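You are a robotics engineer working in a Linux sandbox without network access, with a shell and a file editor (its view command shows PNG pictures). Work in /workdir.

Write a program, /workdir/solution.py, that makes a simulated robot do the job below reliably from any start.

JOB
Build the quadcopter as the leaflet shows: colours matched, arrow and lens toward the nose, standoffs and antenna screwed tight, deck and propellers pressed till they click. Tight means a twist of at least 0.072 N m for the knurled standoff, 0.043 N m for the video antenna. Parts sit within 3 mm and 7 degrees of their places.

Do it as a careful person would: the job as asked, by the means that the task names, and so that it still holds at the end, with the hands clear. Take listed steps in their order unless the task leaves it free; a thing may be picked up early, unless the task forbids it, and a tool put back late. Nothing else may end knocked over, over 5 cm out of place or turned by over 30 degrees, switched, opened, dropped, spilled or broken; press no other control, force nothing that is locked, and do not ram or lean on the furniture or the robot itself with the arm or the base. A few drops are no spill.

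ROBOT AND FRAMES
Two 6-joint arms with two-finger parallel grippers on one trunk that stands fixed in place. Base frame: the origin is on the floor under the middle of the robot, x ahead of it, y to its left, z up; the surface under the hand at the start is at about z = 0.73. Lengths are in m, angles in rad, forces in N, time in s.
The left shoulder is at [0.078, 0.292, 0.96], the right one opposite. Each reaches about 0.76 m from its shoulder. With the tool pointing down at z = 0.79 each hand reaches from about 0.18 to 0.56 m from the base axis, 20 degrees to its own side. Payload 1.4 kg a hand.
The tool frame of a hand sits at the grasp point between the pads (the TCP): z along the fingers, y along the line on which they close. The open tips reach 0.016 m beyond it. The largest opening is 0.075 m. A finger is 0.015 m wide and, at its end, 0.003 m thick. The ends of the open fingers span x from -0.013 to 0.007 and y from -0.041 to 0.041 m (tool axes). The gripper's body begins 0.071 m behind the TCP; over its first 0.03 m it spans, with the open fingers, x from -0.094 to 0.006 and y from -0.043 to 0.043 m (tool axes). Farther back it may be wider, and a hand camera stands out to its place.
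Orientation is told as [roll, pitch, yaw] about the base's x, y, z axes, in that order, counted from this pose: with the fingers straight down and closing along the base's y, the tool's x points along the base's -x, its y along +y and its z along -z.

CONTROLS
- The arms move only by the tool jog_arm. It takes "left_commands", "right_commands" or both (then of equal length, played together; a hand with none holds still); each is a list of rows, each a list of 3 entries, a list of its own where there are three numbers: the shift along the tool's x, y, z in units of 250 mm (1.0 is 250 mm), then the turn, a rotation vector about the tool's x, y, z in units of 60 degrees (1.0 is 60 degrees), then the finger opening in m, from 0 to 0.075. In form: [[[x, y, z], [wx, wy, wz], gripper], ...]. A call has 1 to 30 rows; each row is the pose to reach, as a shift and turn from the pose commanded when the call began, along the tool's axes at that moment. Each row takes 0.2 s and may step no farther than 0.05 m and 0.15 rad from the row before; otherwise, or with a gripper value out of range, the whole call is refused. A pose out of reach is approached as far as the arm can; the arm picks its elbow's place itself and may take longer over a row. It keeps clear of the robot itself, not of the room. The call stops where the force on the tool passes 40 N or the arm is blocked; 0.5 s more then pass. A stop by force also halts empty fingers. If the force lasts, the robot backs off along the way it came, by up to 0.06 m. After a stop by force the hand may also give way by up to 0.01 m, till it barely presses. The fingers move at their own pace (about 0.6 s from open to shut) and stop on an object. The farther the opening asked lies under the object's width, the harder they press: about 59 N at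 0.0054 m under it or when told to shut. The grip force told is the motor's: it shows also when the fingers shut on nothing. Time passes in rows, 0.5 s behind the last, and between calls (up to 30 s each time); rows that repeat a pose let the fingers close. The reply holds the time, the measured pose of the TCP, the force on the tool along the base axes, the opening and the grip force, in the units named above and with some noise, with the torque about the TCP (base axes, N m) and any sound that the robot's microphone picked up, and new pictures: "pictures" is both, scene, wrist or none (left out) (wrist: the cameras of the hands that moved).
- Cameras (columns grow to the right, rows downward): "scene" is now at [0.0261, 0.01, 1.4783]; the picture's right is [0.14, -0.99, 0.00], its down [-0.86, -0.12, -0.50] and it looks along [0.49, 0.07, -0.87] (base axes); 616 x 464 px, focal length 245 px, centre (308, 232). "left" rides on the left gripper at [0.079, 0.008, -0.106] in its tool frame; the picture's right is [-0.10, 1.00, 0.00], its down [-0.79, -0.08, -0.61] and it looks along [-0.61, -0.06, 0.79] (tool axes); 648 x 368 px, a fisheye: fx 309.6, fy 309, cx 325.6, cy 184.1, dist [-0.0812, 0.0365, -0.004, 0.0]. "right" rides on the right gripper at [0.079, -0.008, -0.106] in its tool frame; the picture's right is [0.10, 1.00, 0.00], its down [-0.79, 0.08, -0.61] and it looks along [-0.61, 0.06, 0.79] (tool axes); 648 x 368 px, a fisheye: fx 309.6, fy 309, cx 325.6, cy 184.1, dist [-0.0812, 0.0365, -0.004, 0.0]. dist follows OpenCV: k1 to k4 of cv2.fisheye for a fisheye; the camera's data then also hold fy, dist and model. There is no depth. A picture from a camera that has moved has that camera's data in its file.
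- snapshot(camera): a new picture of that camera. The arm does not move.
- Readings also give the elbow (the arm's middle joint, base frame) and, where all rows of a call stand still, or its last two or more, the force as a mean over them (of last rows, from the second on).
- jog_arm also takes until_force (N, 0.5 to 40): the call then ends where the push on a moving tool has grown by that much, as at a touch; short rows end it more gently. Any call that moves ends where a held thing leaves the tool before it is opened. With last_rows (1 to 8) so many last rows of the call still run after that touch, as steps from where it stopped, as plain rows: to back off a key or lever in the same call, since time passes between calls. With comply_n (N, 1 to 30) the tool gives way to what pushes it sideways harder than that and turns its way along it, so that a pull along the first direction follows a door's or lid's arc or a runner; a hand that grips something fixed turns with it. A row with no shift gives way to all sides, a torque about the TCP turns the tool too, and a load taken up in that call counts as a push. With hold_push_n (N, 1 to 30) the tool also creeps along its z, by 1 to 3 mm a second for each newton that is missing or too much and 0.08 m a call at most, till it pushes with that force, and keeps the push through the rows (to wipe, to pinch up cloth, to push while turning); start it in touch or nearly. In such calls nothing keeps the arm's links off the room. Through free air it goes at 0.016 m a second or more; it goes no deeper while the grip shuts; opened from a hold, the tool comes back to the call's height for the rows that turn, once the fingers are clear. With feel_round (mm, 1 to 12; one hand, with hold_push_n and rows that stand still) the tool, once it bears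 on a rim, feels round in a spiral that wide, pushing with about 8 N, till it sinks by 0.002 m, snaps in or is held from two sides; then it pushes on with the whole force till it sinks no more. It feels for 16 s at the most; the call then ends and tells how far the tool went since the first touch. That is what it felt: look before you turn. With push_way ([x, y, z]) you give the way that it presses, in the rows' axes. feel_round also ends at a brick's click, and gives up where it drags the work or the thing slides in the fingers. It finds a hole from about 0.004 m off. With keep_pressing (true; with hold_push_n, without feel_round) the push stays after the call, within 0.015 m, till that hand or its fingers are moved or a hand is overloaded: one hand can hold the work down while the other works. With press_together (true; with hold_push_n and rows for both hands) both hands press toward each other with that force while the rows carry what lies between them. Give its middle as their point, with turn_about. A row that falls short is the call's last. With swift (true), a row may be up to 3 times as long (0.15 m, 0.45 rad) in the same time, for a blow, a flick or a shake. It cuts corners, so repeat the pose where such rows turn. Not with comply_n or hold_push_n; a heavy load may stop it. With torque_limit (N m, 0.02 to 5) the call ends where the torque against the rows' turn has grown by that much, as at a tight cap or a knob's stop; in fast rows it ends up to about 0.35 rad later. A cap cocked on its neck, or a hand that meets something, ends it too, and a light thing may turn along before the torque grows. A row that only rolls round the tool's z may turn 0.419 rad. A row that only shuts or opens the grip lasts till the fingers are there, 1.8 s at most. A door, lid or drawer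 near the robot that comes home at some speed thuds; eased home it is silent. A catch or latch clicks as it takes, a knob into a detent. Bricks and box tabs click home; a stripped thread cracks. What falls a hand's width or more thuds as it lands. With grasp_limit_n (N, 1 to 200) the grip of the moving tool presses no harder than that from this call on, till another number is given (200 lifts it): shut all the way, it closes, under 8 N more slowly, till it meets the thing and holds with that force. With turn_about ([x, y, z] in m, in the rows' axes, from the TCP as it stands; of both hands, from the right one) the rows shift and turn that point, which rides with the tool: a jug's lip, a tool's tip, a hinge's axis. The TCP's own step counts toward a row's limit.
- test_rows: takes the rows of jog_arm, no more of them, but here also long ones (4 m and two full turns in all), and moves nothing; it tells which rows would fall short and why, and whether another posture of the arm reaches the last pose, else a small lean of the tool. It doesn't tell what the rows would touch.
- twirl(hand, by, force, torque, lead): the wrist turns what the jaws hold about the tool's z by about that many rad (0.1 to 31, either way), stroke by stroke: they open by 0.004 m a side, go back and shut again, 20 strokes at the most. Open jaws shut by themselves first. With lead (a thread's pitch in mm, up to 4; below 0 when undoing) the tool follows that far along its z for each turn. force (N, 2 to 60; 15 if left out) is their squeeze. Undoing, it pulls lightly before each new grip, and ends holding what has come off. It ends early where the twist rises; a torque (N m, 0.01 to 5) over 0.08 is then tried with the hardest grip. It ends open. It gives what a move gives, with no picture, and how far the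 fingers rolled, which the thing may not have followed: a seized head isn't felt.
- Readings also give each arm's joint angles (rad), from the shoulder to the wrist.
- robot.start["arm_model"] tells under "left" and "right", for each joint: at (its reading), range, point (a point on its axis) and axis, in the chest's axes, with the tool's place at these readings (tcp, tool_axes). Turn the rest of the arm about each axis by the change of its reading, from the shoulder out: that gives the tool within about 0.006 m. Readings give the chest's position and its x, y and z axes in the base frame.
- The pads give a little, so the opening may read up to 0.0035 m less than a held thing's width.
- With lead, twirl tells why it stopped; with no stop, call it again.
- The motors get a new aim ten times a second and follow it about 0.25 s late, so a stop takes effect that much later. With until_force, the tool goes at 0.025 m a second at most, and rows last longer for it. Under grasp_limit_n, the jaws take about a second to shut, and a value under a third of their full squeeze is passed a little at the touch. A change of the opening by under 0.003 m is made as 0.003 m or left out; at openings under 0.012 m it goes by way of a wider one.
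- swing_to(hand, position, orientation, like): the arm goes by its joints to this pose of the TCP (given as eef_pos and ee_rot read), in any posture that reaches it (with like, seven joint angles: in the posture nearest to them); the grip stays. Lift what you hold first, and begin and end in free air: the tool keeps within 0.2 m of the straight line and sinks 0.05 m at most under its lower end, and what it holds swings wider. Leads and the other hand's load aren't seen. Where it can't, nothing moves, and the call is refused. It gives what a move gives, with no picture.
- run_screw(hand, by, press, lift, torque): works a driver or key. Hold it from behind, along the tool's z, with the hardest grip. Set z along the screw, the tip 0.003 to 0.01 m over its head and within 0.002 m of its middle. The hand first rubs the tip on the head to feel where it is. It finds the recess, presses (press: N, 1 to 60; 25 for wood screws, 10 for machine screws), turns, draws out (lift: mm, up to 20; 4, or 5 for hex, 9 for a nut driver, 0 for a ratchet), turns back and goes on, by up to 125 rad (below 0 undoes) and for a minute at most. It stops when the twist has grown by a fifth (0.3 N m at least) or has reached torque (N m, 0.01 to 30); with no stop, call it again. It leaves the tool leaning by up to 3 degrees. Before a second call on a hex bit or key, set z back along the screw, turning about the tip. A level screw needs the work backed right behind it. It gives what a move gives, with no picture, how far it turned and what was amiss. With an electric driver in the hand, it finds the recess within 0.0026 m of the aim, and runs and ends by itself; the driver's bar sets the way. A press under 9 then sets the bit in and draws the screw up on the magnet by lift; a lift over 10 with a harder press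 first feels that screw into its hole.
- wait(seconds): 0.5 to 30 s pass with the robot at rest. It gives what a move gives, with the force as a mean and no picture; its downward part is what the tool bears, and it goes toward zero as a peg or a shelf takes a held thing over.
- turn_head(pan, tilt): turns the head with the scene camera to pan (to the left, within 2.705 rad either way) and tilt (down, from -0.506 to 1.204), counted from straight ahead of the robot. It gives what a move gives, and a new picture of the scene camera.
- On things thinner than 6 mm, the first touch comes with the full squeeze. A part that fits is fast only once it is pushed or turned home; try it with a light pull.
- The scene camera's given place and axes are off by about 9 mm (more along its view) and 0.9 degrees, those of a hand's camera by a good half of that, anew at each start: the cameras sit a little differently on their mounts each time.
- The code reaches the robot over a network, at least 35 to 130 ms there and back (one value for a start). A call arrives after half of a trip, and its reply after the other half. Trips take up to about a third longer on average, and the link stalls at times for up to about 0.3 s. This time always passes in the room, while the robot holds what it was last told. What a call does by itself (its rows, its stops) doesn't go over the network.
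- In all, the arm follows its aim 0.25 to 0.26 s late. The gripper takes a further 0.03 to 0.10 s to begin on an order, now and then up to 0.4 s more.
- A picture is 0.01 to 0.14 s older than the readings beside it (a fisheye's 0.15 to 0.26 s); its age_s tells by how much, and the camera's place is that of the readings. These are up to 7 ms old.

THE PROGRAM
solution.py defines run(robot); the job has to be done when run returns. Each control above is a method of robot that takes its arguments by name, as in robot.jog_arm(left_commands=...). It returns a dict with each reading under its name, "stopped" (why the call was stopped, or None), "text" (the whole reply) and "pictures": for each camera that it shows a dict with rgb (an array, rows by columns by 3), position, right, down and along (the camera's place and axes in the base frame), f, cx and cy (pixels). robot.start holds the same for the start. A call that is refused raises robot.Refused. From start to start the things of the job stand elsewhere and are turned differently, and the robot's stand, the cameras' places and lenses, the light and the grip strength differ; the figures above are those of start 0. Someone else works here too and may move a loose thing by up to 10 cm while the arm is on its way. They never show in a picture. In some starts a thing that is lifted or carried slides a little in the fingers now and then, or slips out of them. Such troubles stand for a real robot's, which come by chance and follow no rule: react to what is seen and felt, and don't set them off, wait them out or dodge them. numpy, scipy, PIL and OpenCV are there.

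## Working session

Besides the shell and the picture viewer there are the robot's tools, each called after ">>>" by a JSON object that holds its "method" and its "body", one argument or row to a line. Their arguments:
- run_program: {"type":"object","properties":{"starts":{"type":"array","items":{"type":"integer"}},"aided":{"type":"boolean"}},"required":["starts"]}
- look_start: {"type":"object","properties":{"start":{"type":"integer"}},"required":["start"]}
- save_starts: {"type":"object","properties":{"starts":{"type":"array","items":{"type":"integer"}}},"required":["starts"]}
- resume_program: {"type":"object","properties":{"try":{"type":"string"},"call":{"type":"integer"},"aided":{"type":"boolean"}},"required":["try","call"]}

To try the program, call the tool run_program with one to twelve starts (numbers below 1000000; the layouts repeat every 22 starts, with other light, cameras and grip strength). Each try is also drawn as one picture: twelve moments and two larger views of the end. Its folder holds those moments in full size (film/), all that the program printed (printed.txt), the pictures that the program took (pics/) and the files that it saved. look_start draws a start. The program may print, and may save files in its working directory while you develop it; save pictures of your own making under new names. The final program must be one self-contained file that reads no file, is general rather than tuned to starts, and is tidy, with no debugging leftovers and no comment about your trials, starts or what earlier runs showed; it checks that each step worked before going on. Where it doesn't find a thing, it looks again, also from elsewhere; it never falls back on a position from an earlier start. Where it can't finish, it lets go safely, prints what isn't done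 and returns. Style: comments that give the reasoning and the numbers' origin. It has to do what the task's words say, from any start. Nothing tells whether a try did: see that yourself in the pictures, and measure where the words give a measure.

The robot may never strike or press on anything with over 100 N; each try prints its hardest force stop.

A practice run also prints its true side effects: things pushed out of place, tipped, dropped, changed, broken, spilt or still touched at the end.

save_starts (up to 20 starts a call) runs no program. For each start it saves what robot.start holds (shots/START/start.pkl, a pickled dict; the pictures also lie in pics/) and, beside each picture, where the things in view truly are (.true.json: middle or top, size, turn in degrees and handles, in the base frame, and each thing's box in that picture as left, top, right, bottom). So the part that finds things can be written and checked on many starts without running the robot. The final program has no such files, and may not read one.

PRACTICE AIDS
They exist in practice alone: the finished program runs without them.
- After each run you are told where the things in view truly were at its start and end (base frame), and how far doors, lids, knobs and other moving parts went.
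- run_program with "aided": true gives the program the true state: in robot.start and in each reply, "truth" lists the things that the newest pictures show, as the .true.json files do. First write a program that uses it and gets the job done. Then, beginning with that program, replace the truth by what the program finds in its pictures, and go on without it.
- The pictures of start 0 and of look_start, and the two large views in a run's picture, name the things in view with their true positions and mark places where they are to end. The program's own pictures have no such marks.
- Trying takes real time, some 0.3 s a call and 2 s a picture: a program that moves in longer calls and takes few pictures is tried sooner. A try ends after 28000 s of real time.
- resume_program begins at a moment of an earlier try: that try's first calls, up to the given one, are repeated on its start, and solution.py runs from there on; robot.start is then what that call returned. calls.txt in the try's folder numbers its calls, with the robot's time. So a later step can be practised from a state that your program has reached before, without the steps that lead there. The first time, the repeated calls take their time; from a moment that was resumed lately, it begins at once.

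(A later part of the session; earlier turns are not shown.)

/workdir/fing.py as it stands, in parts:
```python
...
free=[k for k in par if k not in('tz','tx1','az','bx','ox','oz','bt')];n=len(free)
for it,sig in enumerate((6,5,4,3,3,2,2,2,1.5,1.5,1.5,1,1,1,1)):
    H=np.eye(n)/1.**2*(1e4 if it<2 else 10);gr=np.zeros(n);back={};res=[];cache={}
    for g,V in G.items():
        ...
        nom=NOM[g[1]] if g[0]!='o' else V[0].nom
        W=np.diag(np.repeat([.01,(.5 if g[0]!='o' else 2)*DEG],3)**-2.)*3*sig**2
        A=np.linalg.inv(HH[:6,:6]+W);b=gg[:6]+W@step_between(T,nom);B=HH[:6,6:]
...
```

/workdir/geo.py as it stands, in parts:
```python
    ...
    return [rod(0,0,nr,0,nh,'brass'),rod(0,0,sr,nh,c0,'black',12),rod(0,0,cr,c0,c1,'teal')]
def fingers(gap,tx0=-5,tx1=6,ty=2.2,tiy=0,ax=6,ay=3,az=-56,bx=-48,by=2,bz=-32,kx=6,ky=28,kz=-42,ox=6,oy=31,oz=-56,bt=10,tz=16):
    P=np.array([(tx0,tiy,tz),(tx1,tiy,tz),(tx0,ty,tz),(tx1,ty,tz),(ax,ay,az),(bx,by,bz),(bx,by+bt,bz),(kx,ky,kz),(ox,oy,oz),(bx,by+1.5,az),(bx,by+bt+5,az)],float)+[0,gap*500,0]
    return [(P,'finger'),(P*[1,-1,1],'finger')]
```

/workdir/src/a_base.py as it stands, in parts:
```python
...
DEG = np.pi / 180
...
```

View /workdir/v/a.png

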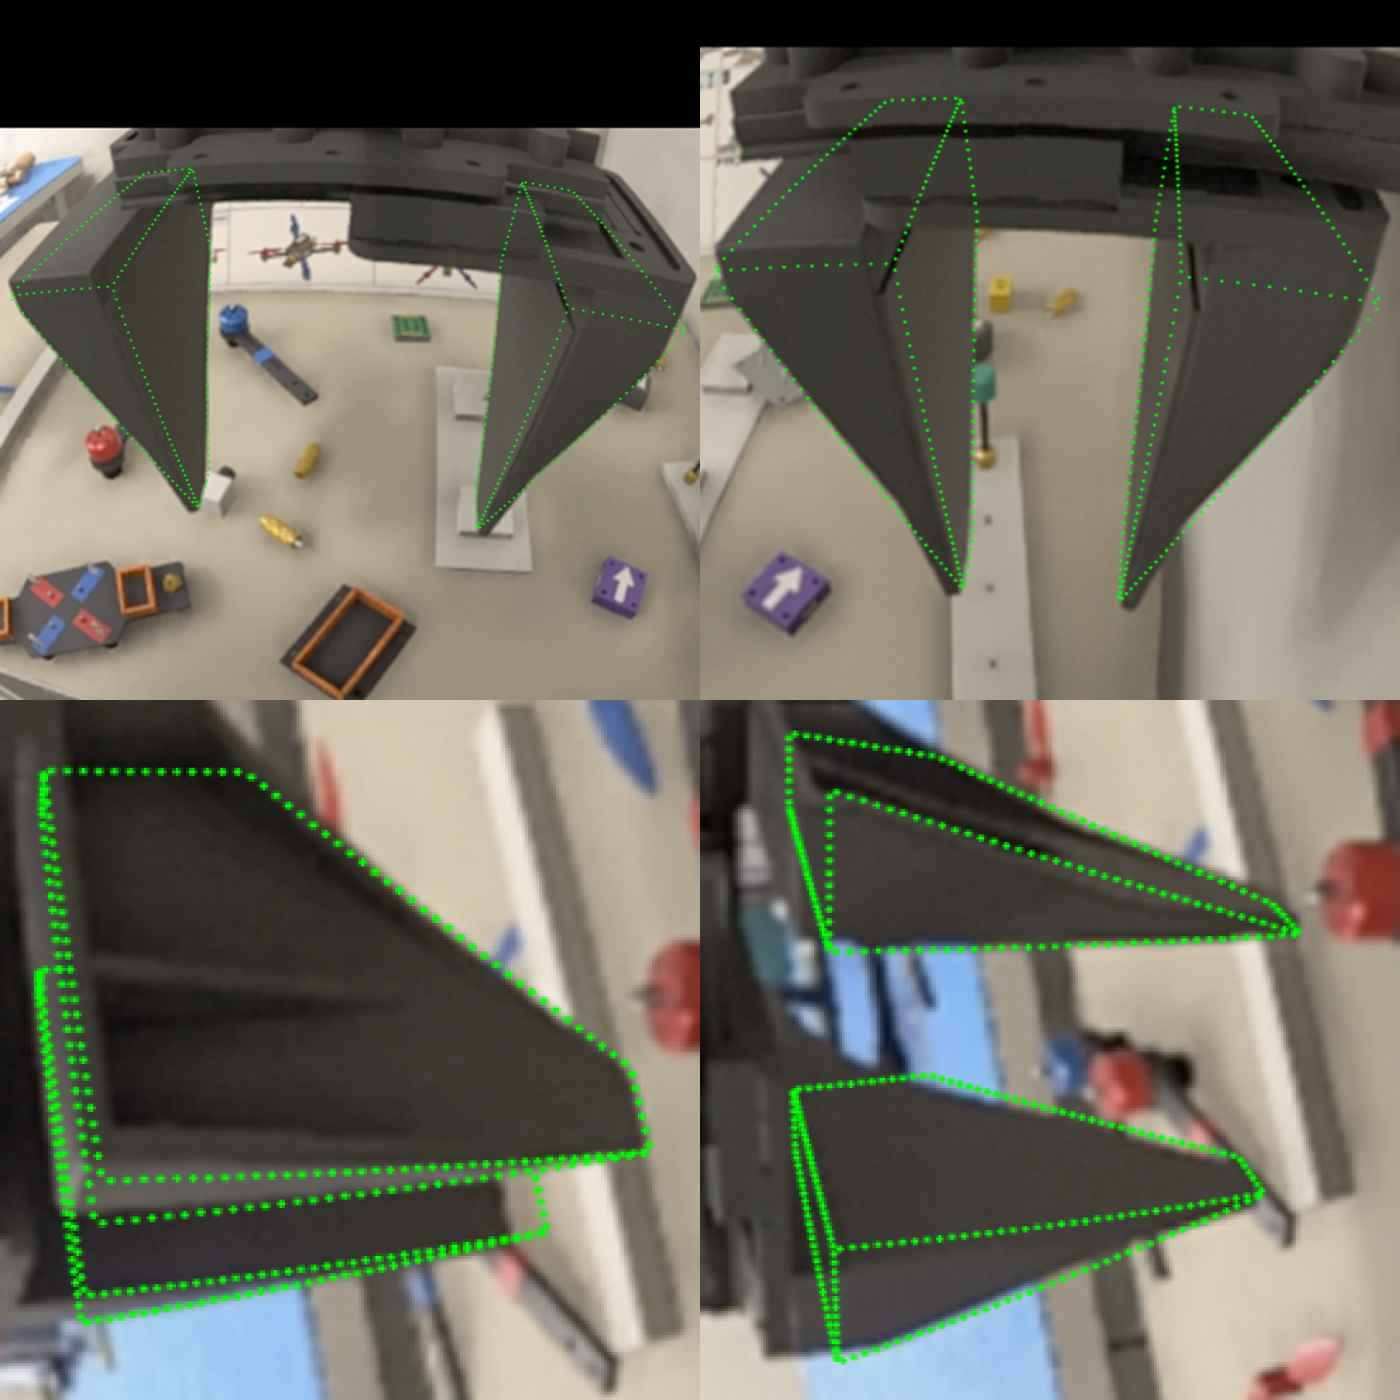

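```bash
cd /workdir; python3 - <<'E'
s=open('geo.py').read()
s=s[:s.index('def fingers')]
s+='''def fingers(gap,tx0=-4.5,tx1=6,ty=2.2,tiy=0,ax=6,ay=3,az=-60,bx=-48,by=2,bz=-30,kx=6,ky=25,kz=-48,ox=6,oy=28,oz=-60,bt=10,tz=16,cy=6,cz=-3,cx=6,ex=4.5,ez=14):
    f=(tz-cz)/(tz-bz);mx=tx0+(bx-tx0)*f;my=tiy+(by-tiy)*f;g=(tz-cz)/(tz-az);iy=tiy+(ay-tiy)*g
    mid=[(mx,my,cz),(mx,my+3,cz),(cx,iy,cz),(cx,cy,cz)]
    P=np.array([(tx0,tiy,tz),(ex,tiy,tz),(tx0,ty,tz),(ex,ty,tz),(tx1,tiy,ez),(tx1,ty+.3,ez)]+mid,float)+[0,gap*500,0]
    Q=np.array(mid+[(ax,ay,az),(bx,by,bz),(bx,by+bt,bz),(kx,ky,kz),(ox,oy,oz),(bx,by+1.5,az),(bx,by+bt+5,az)],float)+[0,gap*500,0]
    return [(X*[1,s,1],'finger') for s in(1,-1) for X in(P,Q)]
'''
open('geo.py','w').write(s)
s=open('fing.py').read()
s=s.replace("'bt')","'bt','ex','ez')").replace("(.5 if g[0]!='o' else 2)*DEG],3)**-2.)*3","(.5 if g[0]!='o' else 4)*DEG],3)**-2.)*2").replace("(6,5,4,3,3,2,2,2,1.5,1.5,1.5,1,1,1,1)","(6,5,5,4,4,3,3,3,2,2,2,1.5,1.5,1.5,1,1,1,1,1,1,.8,.8,.8,.8)").replace("else 10)","else 3)")
open('fing.py','w').write(s)
E
time python3 fing.py | tail -5
```

```text
rms 0.38388842424388314 0.5722275929329509 tx0=-7.82, tx1=6.00, ty=2.01, tiy=-0.25, ax=5.15, ay=1.52, az=-60.00, bx=-48.00, by=1.54, bz=-29.70, kx=4.91, ky=22.66, kz=-48.09, ox=6.00, oy=24.84, oz=-60.00, bt=10.00, tz=16.00, cy=8.23, cz=0.55, cx=0.16, ex=4.50, ez=14.00
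[-1.287  0.135  1.355 -0.04  -0.065 -0.04 ] [5.187 3.55  4.149 0.277 0.185 0.242]
12 [ 9.756 -0.738 -1.011 -0.037  0.02  -0.082]
34 [ 1.678  6.25  -2.48  -0.018  0.013 -0.291]
56 [ 8.92   3.859  0.211 -0.871 -0.207  0.37 ]
real	0m12.727s
user	0m11.092s
sys	0m1.800s
```

View /workdir/v/a.png

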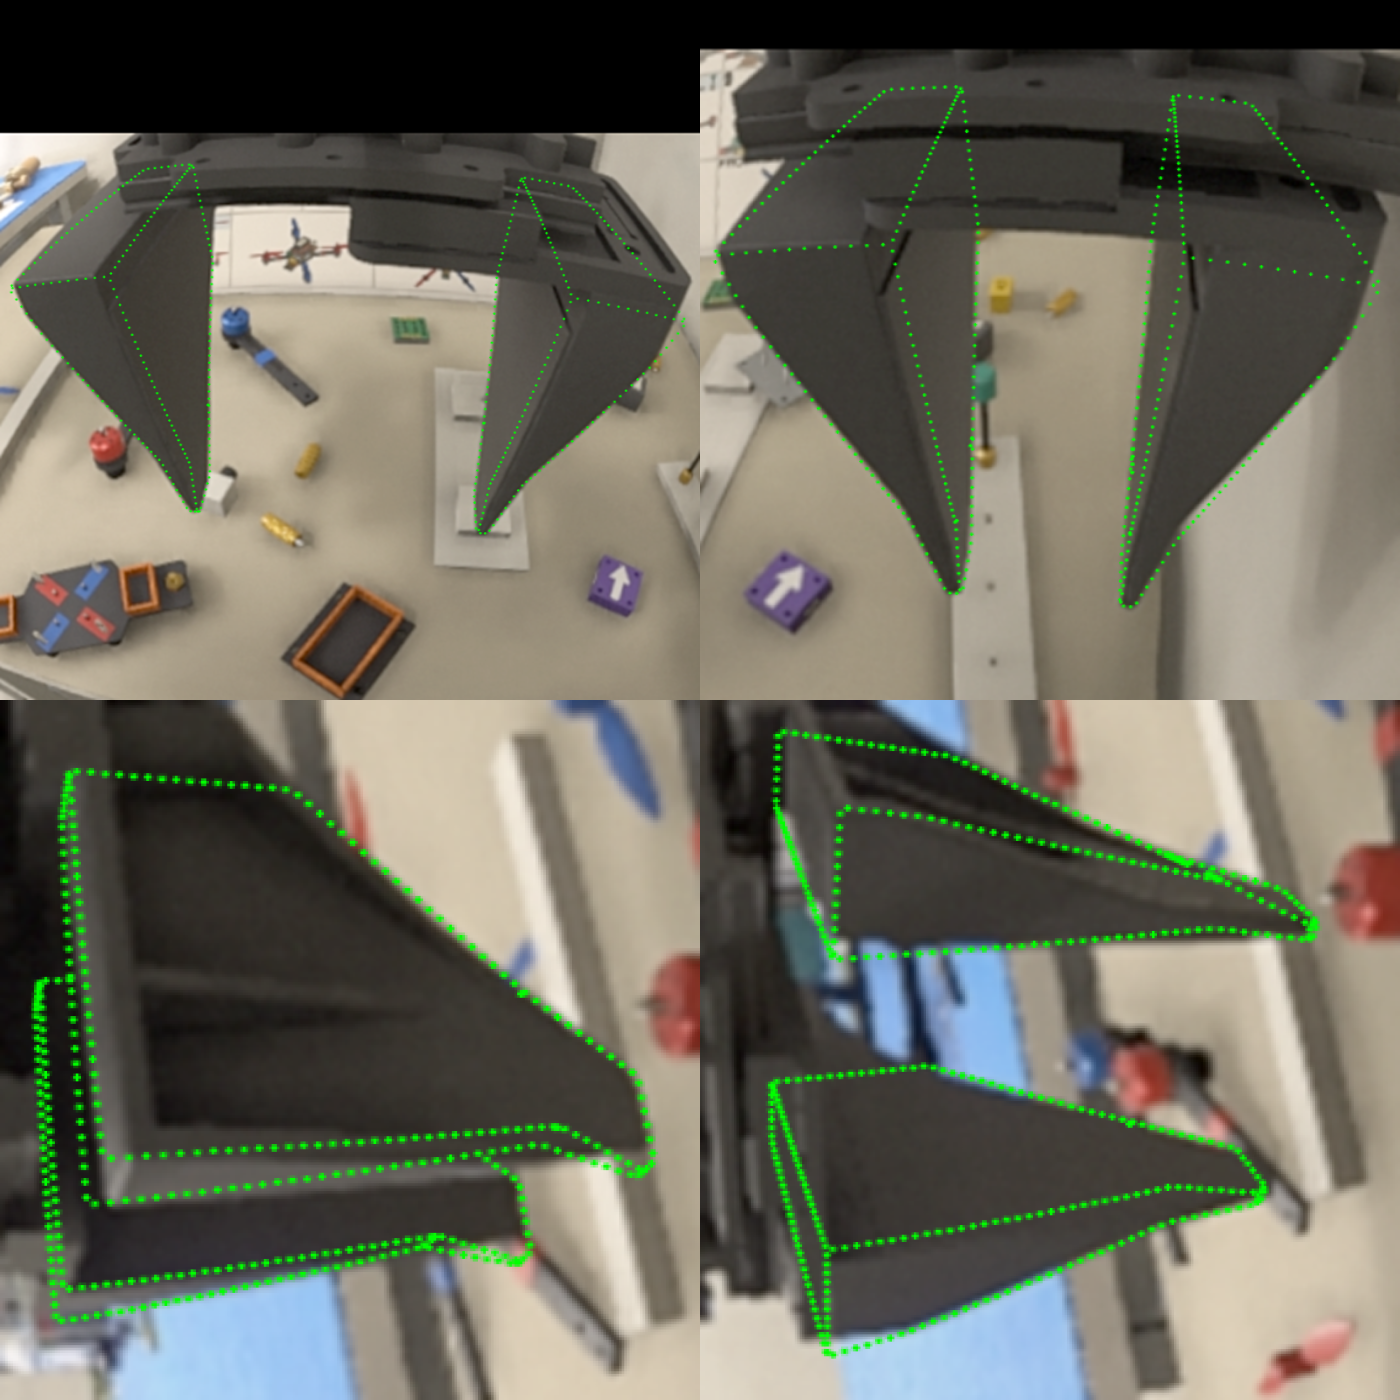

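```bash
cd /workdir; ls; wc -l *.py src/*.py; ls runs
```

```text
crop.py
ex1.py
fing.py
geo.py
grid.py
kin0.py
lib0.py
lst.py
meas.py
mont.py
pics
runs
shots
solution.py
src
start0
t.py
v
   13 crop.py
   38 ex1.py
   61 fing.py
   50 geo.py
   13 grid.py
   15 kin0.py
   74 lib0.py
   10 lst.py
   97 meas.py
   14 mont.py
  112 solution.py
   14 t.py
   91 src/a_base.py
   95 src/b_solid.py
  697 total
002_start1
003_start0
004_start7
005_start12
005_start34
005_start56
006_start7
```

```bash
cd /workdir; cat src/a_base.py src/b_solid.py lib0.py
```

```text
import cv2
import numpy as np
from scipy.ndimage import maximum_filter1d
from scipy.spatial import ConvexHull
from scipy.spatial.transform import Rotation

MM = 1e-3
DEG = np.pi / 180
UP = np.array([0.0, 0.0, 1.0])


# ---------------------------------------------------------------------------
# Poses are 4 x 4 matrices, in metres.
# ---------------------------------------------------------------------------

def rot_x(a):
    c, s = np.cos(a), np.sin(a)
    return np.array([[1.0, 0, 0], [0, c, -s], [0, s, c]])


def rot_y(a):
    c, s = np.cos(a), np.sin(a)
    return np.array([[c, 0, s], [0, 1.0, 0], [-s, 0, c]])


def rot_z(a):
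    c, s = np.cos(a), np.sin(a)
    return np.array([[c, -s, 0], [s, c, 0], [0, 0, 1.0]])


def rot_of(vector):
    return cv2.Rodrigues(np.asarray(vector, float))[0]


def vector_of(R):
    return Rotation.from_matrix(R).as_rotvec()


def pose(R=None, p=(0, 0, 0)):
    T = np.eye(4)
    if R is not None:
        T[:3, :3] = R
    T[:3, 3] = p
    return T


def inv(T):
    return pose(T[:3, :3].T, -T[:3, :3].T @ T[:3, 3])


def apply(T, points):
    return np.asarray(points, float) @ T[:3, :3].T + T[:3, 3]


def shifted(T, by):
    return pose(T[:3, :3], T[:3, 3] + by)


def moved(T, step):
    """T shifted by step[:3] and turned about its own origin by step[3:]."""
    return pose(rot_of(step[3:]) @ T[:3, :3], T[:3, 3] + step[:3])


def step_between(A, B):
    """The step that moved() needs to get from A to B."""
    return np.r_[B[:3, 3] - A[:3, 3], vector_of(B[:3, :3] @ A[:3, :3].T)]


def norm(v):
    return float(np.linalg.norm(v))


def unit(v):
    return v / np.maximum(np.linalg.norm(v, axis=-1, keepdims=True), 1e-12)


def wrap(a):
    return (a + np.pi) % (2 * np.pi) - np.pi


def yaw_of(T):
    return np.arctan2(T[1, 0] - T[0, 1], T[0, 0] + T[1, 1])


def angle_between(a, b):
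    return float(np.arctan2(norm(np.cross(a, b)), np.dot(a, b)))


def swing(a, b):
    """The least rotation that takes the direction a to b."""
    return rot_of(unit(np.cross(a, b)) * angle_between(a, b))


# ---------------------------------------------------------------------------
# Shapes: unions of convex solids, given in mm, that rays can be cast at.
# ---------------------------------------------------------------------------

def prism(outline, z0, z1, paint):
    return np.array([(x, y, z) for z in (z0, z1) for x, y in outline], float), paint


def box(x0, x1, y0, y1, z0, z1, paint):
    return prism([(x0, y0), (x1, y0), (x1, y1), (x0, y1)], z0, z1, paint)


def lathe(x, y, profile, paint, n=16):
    """An upright round solid from (radius, z) pairs, as wide on average as the true circle."""
    a = np.arange(n) * 2 * np.pi / n
    k = np.pi / n / np.sin(np.pi / n)
    return np.array([(x + k * r * np.cos(t), y + k * r * np.sin(t), z) for r, z in profile for t in a]), paint


def rod(x, y, r, z0, z1, paint, n=16):
    return lathe(x, y, [(r, z0), (r, z1)], paint, n)


def turned(solid, R, shift=(0, 0, 0)):
    return solid[0] @ R.T + shift, solid[1]


def fence(x, y0, y1, wall, z0, z1, paint):
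    """Four walls round the floor from -x to x and from y0 to y1."""
    return [box(-x - wall, -x, y0 - wall, y1 + wall, z0, z1, paint),
            box(x, x + wall, y0 - wall, y1 + wall, z0, z1, paint),
            box(-x, x, y0 - wall, y0, z0, z1, paint), box(-x, x, y1, y1 + wall, z0, z1, paint)]


class Shape:
    """Planes for ray casting, and points along the edges for fitting to pictures."""

    def __init__(self, solids, spacing=1.2):
        self.solids = solids
        faces, ends, sides, part, first = [], [], [], [], 0
        for points, _ in solids:
            hull = ConvexHull(points)
            eq = hull.equations
            face = (np.abs(eq[:, None] - eq[None]).max(axis=2) < 1e-5).argmax(axis=1)
            faces.append(eq[np.unique(face)] * [1, 1, 1, MM])
            for i, others in enumerate(hull.neighbors):
                for k, j in enumerate(others):
                    if i < j and face[i] != face[j]:
                        a, b = np.delete(hull.simplices[i], k)
                        n = int(np.ceil(norm(points[a] - points[b]) / spacing - 0.2))
                        ends += [(first + a, first + b)] * n
                        sides += [(eq[i, :3], eq[j, :3])] * n
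                        part += list((np.arange(n) + 0.5) / max(n, 1))
            first += len(points)
        self.corners = np.vstack([p for p, _ in solids]) * MM
        self.ends, self.part, self.sides = np.array(ends), np.array(part)[:, None], np.array(sides)
        a, b = self.corners[self.ends[:, 0]], self.corners[self.ends[:, 1]]
        self.points, self.tangents = a + (b - a) * self.part, unit(b - a)
        self.sharp = (self.sides[:, 0] * self.sides[:, 1]).sum(axis=1) < np.cos(50 * DEG)
        self.faces = faces
        self.paint = np.array([PAINT_NO[c] for _, c in solids])
        self.middles = np.array([(p.min(axis=0) + p.max(axis=0)) / 2 for p, _ in solids]) * MM
        self.radii = np.array([np.linalg.norm(p * MM - m, axis=1).max() for (p, _), m in zip(solids, self.middles)])
        self.low, self.high = self.corners.min(axis=0), self.corners.max(axis=0)
        self.middle = (self.low + self.high) / 2
        self.radius = np.linalg.norm(self.corners - self.middle, axis=1).max()

    def cast(self, origin, rays, depth, paint, normal, R):
        """Enters the hits that are nearer than depth; R turns the normals into the caller's axes."""
        to = self.middles - origin
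        along = rays @ to.T
        near = (along ** 2 > (to ** 2).sum(axis=1) - self.radii ** 2) & (along > -self.radii)
        for k in np.flatnonzero(near.any(axis=0)):
            i = np.flatnonzero(near[:, k])
            planes = self.faces[k]
            slope = rays[i] @ planes[:, :3].T
            t = -(planes[:, :3] @ origin + planes[:, 3]) / np.where(slope == 0, 1e-12, slope)
            enter = np.where(slope < 0, t, -np.inf)
            face = enter.argmax(axis=1)
            enter = enter.max(axis=1)
            hit = (enter < np.where(slope < 0, np.inf, t).min(axis=1)) & (enter > 0) & (enter < depth[i])
            i = i[hit]
            depth[i], paint[i], normal[i] = enter[hit], self.paint[k], planes[face[hit], :3] @ R.T


def cast(things, origin, rays):
    """Depth, paint and normal of what the rays hit first among things, a list of (shape, pose)."""
    depth, paint, normal = np.full(len(rays), 9.0), np.zeros(len(rays), int), np.zeros((len(rays), 3))
    for shape, T in things:
        to = apply(T, shape.middle) - origin
        if ((rays @ to) ** 2 > to @ to - shape.radius ** 2).any():
            shape.cast(apply(inv(T), origin), rays @ T[:3, :3], depth, paint, normal, T[:3, :3])
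    return depth, paint, normal
import numpy as np, cv2, pickle, time
from scipy.spatial.transform import Rotation as Rot
np.set_printoptions(precision=4,suppress=True,linewidth=170)
R0=np.diag([-1.,1,-1])
def rpy2R(r): return Rot.from_euler('xyz',r).as_matrix()@R0
def R2rpy(R): return Rot.from_matrix(R@R0).as_euler('xyz')
def Rz(a): c,s=np.cos(a),np.sin(a); return np.array([[c,-s,0],[s,c,0],[0,0,1.]])
def Ry(a): c,s=np.cos(a),np.sin(a); return np.array([[c,0,s],[0,1.,0],[-s,0,c]])
def Rx(a): c,s=np.cos(a),np.sin(a); return np.array([[1.,0,0],[0,c,-s],[0,s,c]])
LO=np.array([-2.583,-1.536,.035,-1.536,.035,-2.059]);HI=np.array([3.019,2.059,3.054,1.536,3.107,2.059])
SG={'left':-1,'right':1}
def fk(h,q):
    s=SG[h];A=Rz(s*q[0]);p=np.array([.06,-.3*s,.96])+A@[.02,0,0]
    A=A@Ry(q[1]);p=p+A@[0,0,.264]
    A=A@Ry(q[2]);p=p+A@[-.06,0,.245]
    A=A@Ry(q[3]);p=p+A@[0,0,.074]
    A=A@Rx(s*(q[4]-np.pi/2))@Rz(s*q[5])
    return p+A@[.044,0,.1663],A
def ik(h,p,R):
    s=SG[h];W=p-R@[.044,0,.1663]-[.06,-.3*s,.96]
    a=np.arctan2(W[1],W[0]);M=Rz(-a)@R
    th=np.arctan2(M[0,2],M[2,2])%(2*np.pi);b=np.arcsin(-M[1,2]);c=np.arctan2(M[1,0],M[1,1])
    r=np.hypot(W[0],W[1])-.02-.074*np.sin(th);z=W[2]-.074*np.cos(th)
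    l1,l2=.264,np.hypot(.06,.245);ce=(r*r+z*z-l1*l1-l2*l2)/(2*l1*l2)
    if abs(ce)>1: return None
    e=np.arccos(ce);q2=np.arctan2(r,z)-np.arctan2(l2*np.sin(e),l1+l2*ce);q3=e+np.arctan2(.06,.245)
    return np.array([s*a,q2,q3,th-q2-q3,s*b+np.pi/2,s*c])
def ok(h,p,R,m=.06):
    q=ik(h,p,R)
    return q is not None and (q>LO+m).all() and (q<HI-m).all() and .5<q[2]<2.45
class Bot:
    def __init__(s,robot):
        s.r=robot; s.last=robot.start; s.cmd={}; s.gap={}
        for h in('left','right'):
            s.cmd[h]=s.pose(h); s.gap[h]=min(.075,s.last[h+'_finger_gap'])
        s.log=[]
    def pose(s,h): return np.array(s.last[h+'_eef_pos']),rpy2R(s.last[h+'_ee_rot'])
    def q(s,h): return ik(h,*s.pose(h))
    def rows(s,h,poses,gap=None,**kw):
        p0,Rs=s.cmd[h]
        if gap is None: gap=s.gap[h]
        rows=[[list(Rs.T@(p-p0)/.25),list(Rot.from_matrix(Rs.T@R).as_rotvec()/(np.pi/3)),gap] for p,R in poses]
        s.last=s.r.jog_arm(**{h+'_commands':rows},**kw)
        s.cmd[h]=poses[-1]; s.gap[h]=gap
        p,R=poses[-1]
        s.log.append(('move',h,{k:v for k,v in s.last.items() if k!='pictures'},(p,R)))
        if s.last['stopped'] or 'out of reach' in s.last['text']:
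            print('STOP',s.last['stopped'],[t for t in s.last['text'].split('\n') if 'reach' in t]); s.cmd[h]=s.pose(h); s.short=True
        else: s.short=False
        return s.last
    def jmove(s,h,p,R,hold=0,gap=None,**kw):
        q0=ik(h,*s.cmd[h]);q1=ik(h,np.array(p),R)
        for n in range(1,100):
            P=[fk(h,q0+(q1-q0)*k/n) for k in range(n+1)]
            if all(np.linalg.norm(a[0]-b[0])<.047 and Rot.from_matrix(a[1].T@b[1]).magnitude()<.142 for a,b in zip(P,P[1:])): break
        P=P[1:]+[P[-1]]*hold
        while len(P)>30: s.rows(h,P[:25],gap); P=P[25:]
        return s.rows(h,P,gap,**kw)
    def move(s,h,p,R=None,gap=None,step=.045,astep=.14,hold=0,**kw):
        p0,Rs=s.cmd[h]
        if R is None: R=Rs
        p=np.array(p,float)
        rv=Rot.from_matrix(Rs.T@R).as_rotvec(); d=p-p0
        n=max(1,int(np.ceil(max(np.linalg.norm(d)/step,np.linalg.norm(rv)/astep))))
        P=[(p0+d*k/n,Rs@Rot.from_rotvec(rv*k/n).as_matrix()) for k in range(1,n+1)]
        P+=[P[-1]]*hold
        while len(P)>30: s.rows(h,P[:25],gap); P=P[25:]
        return s.rows(h,P,gap,**kw)
    def snap(s,c,tag=''):
        r=s.r.snapshot(camera=c)
        s.log.append(('snap',c,r,tag))
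        return r
    def save(s):
        pickle.dump(s.log,open('log.pkl','wb'))
```

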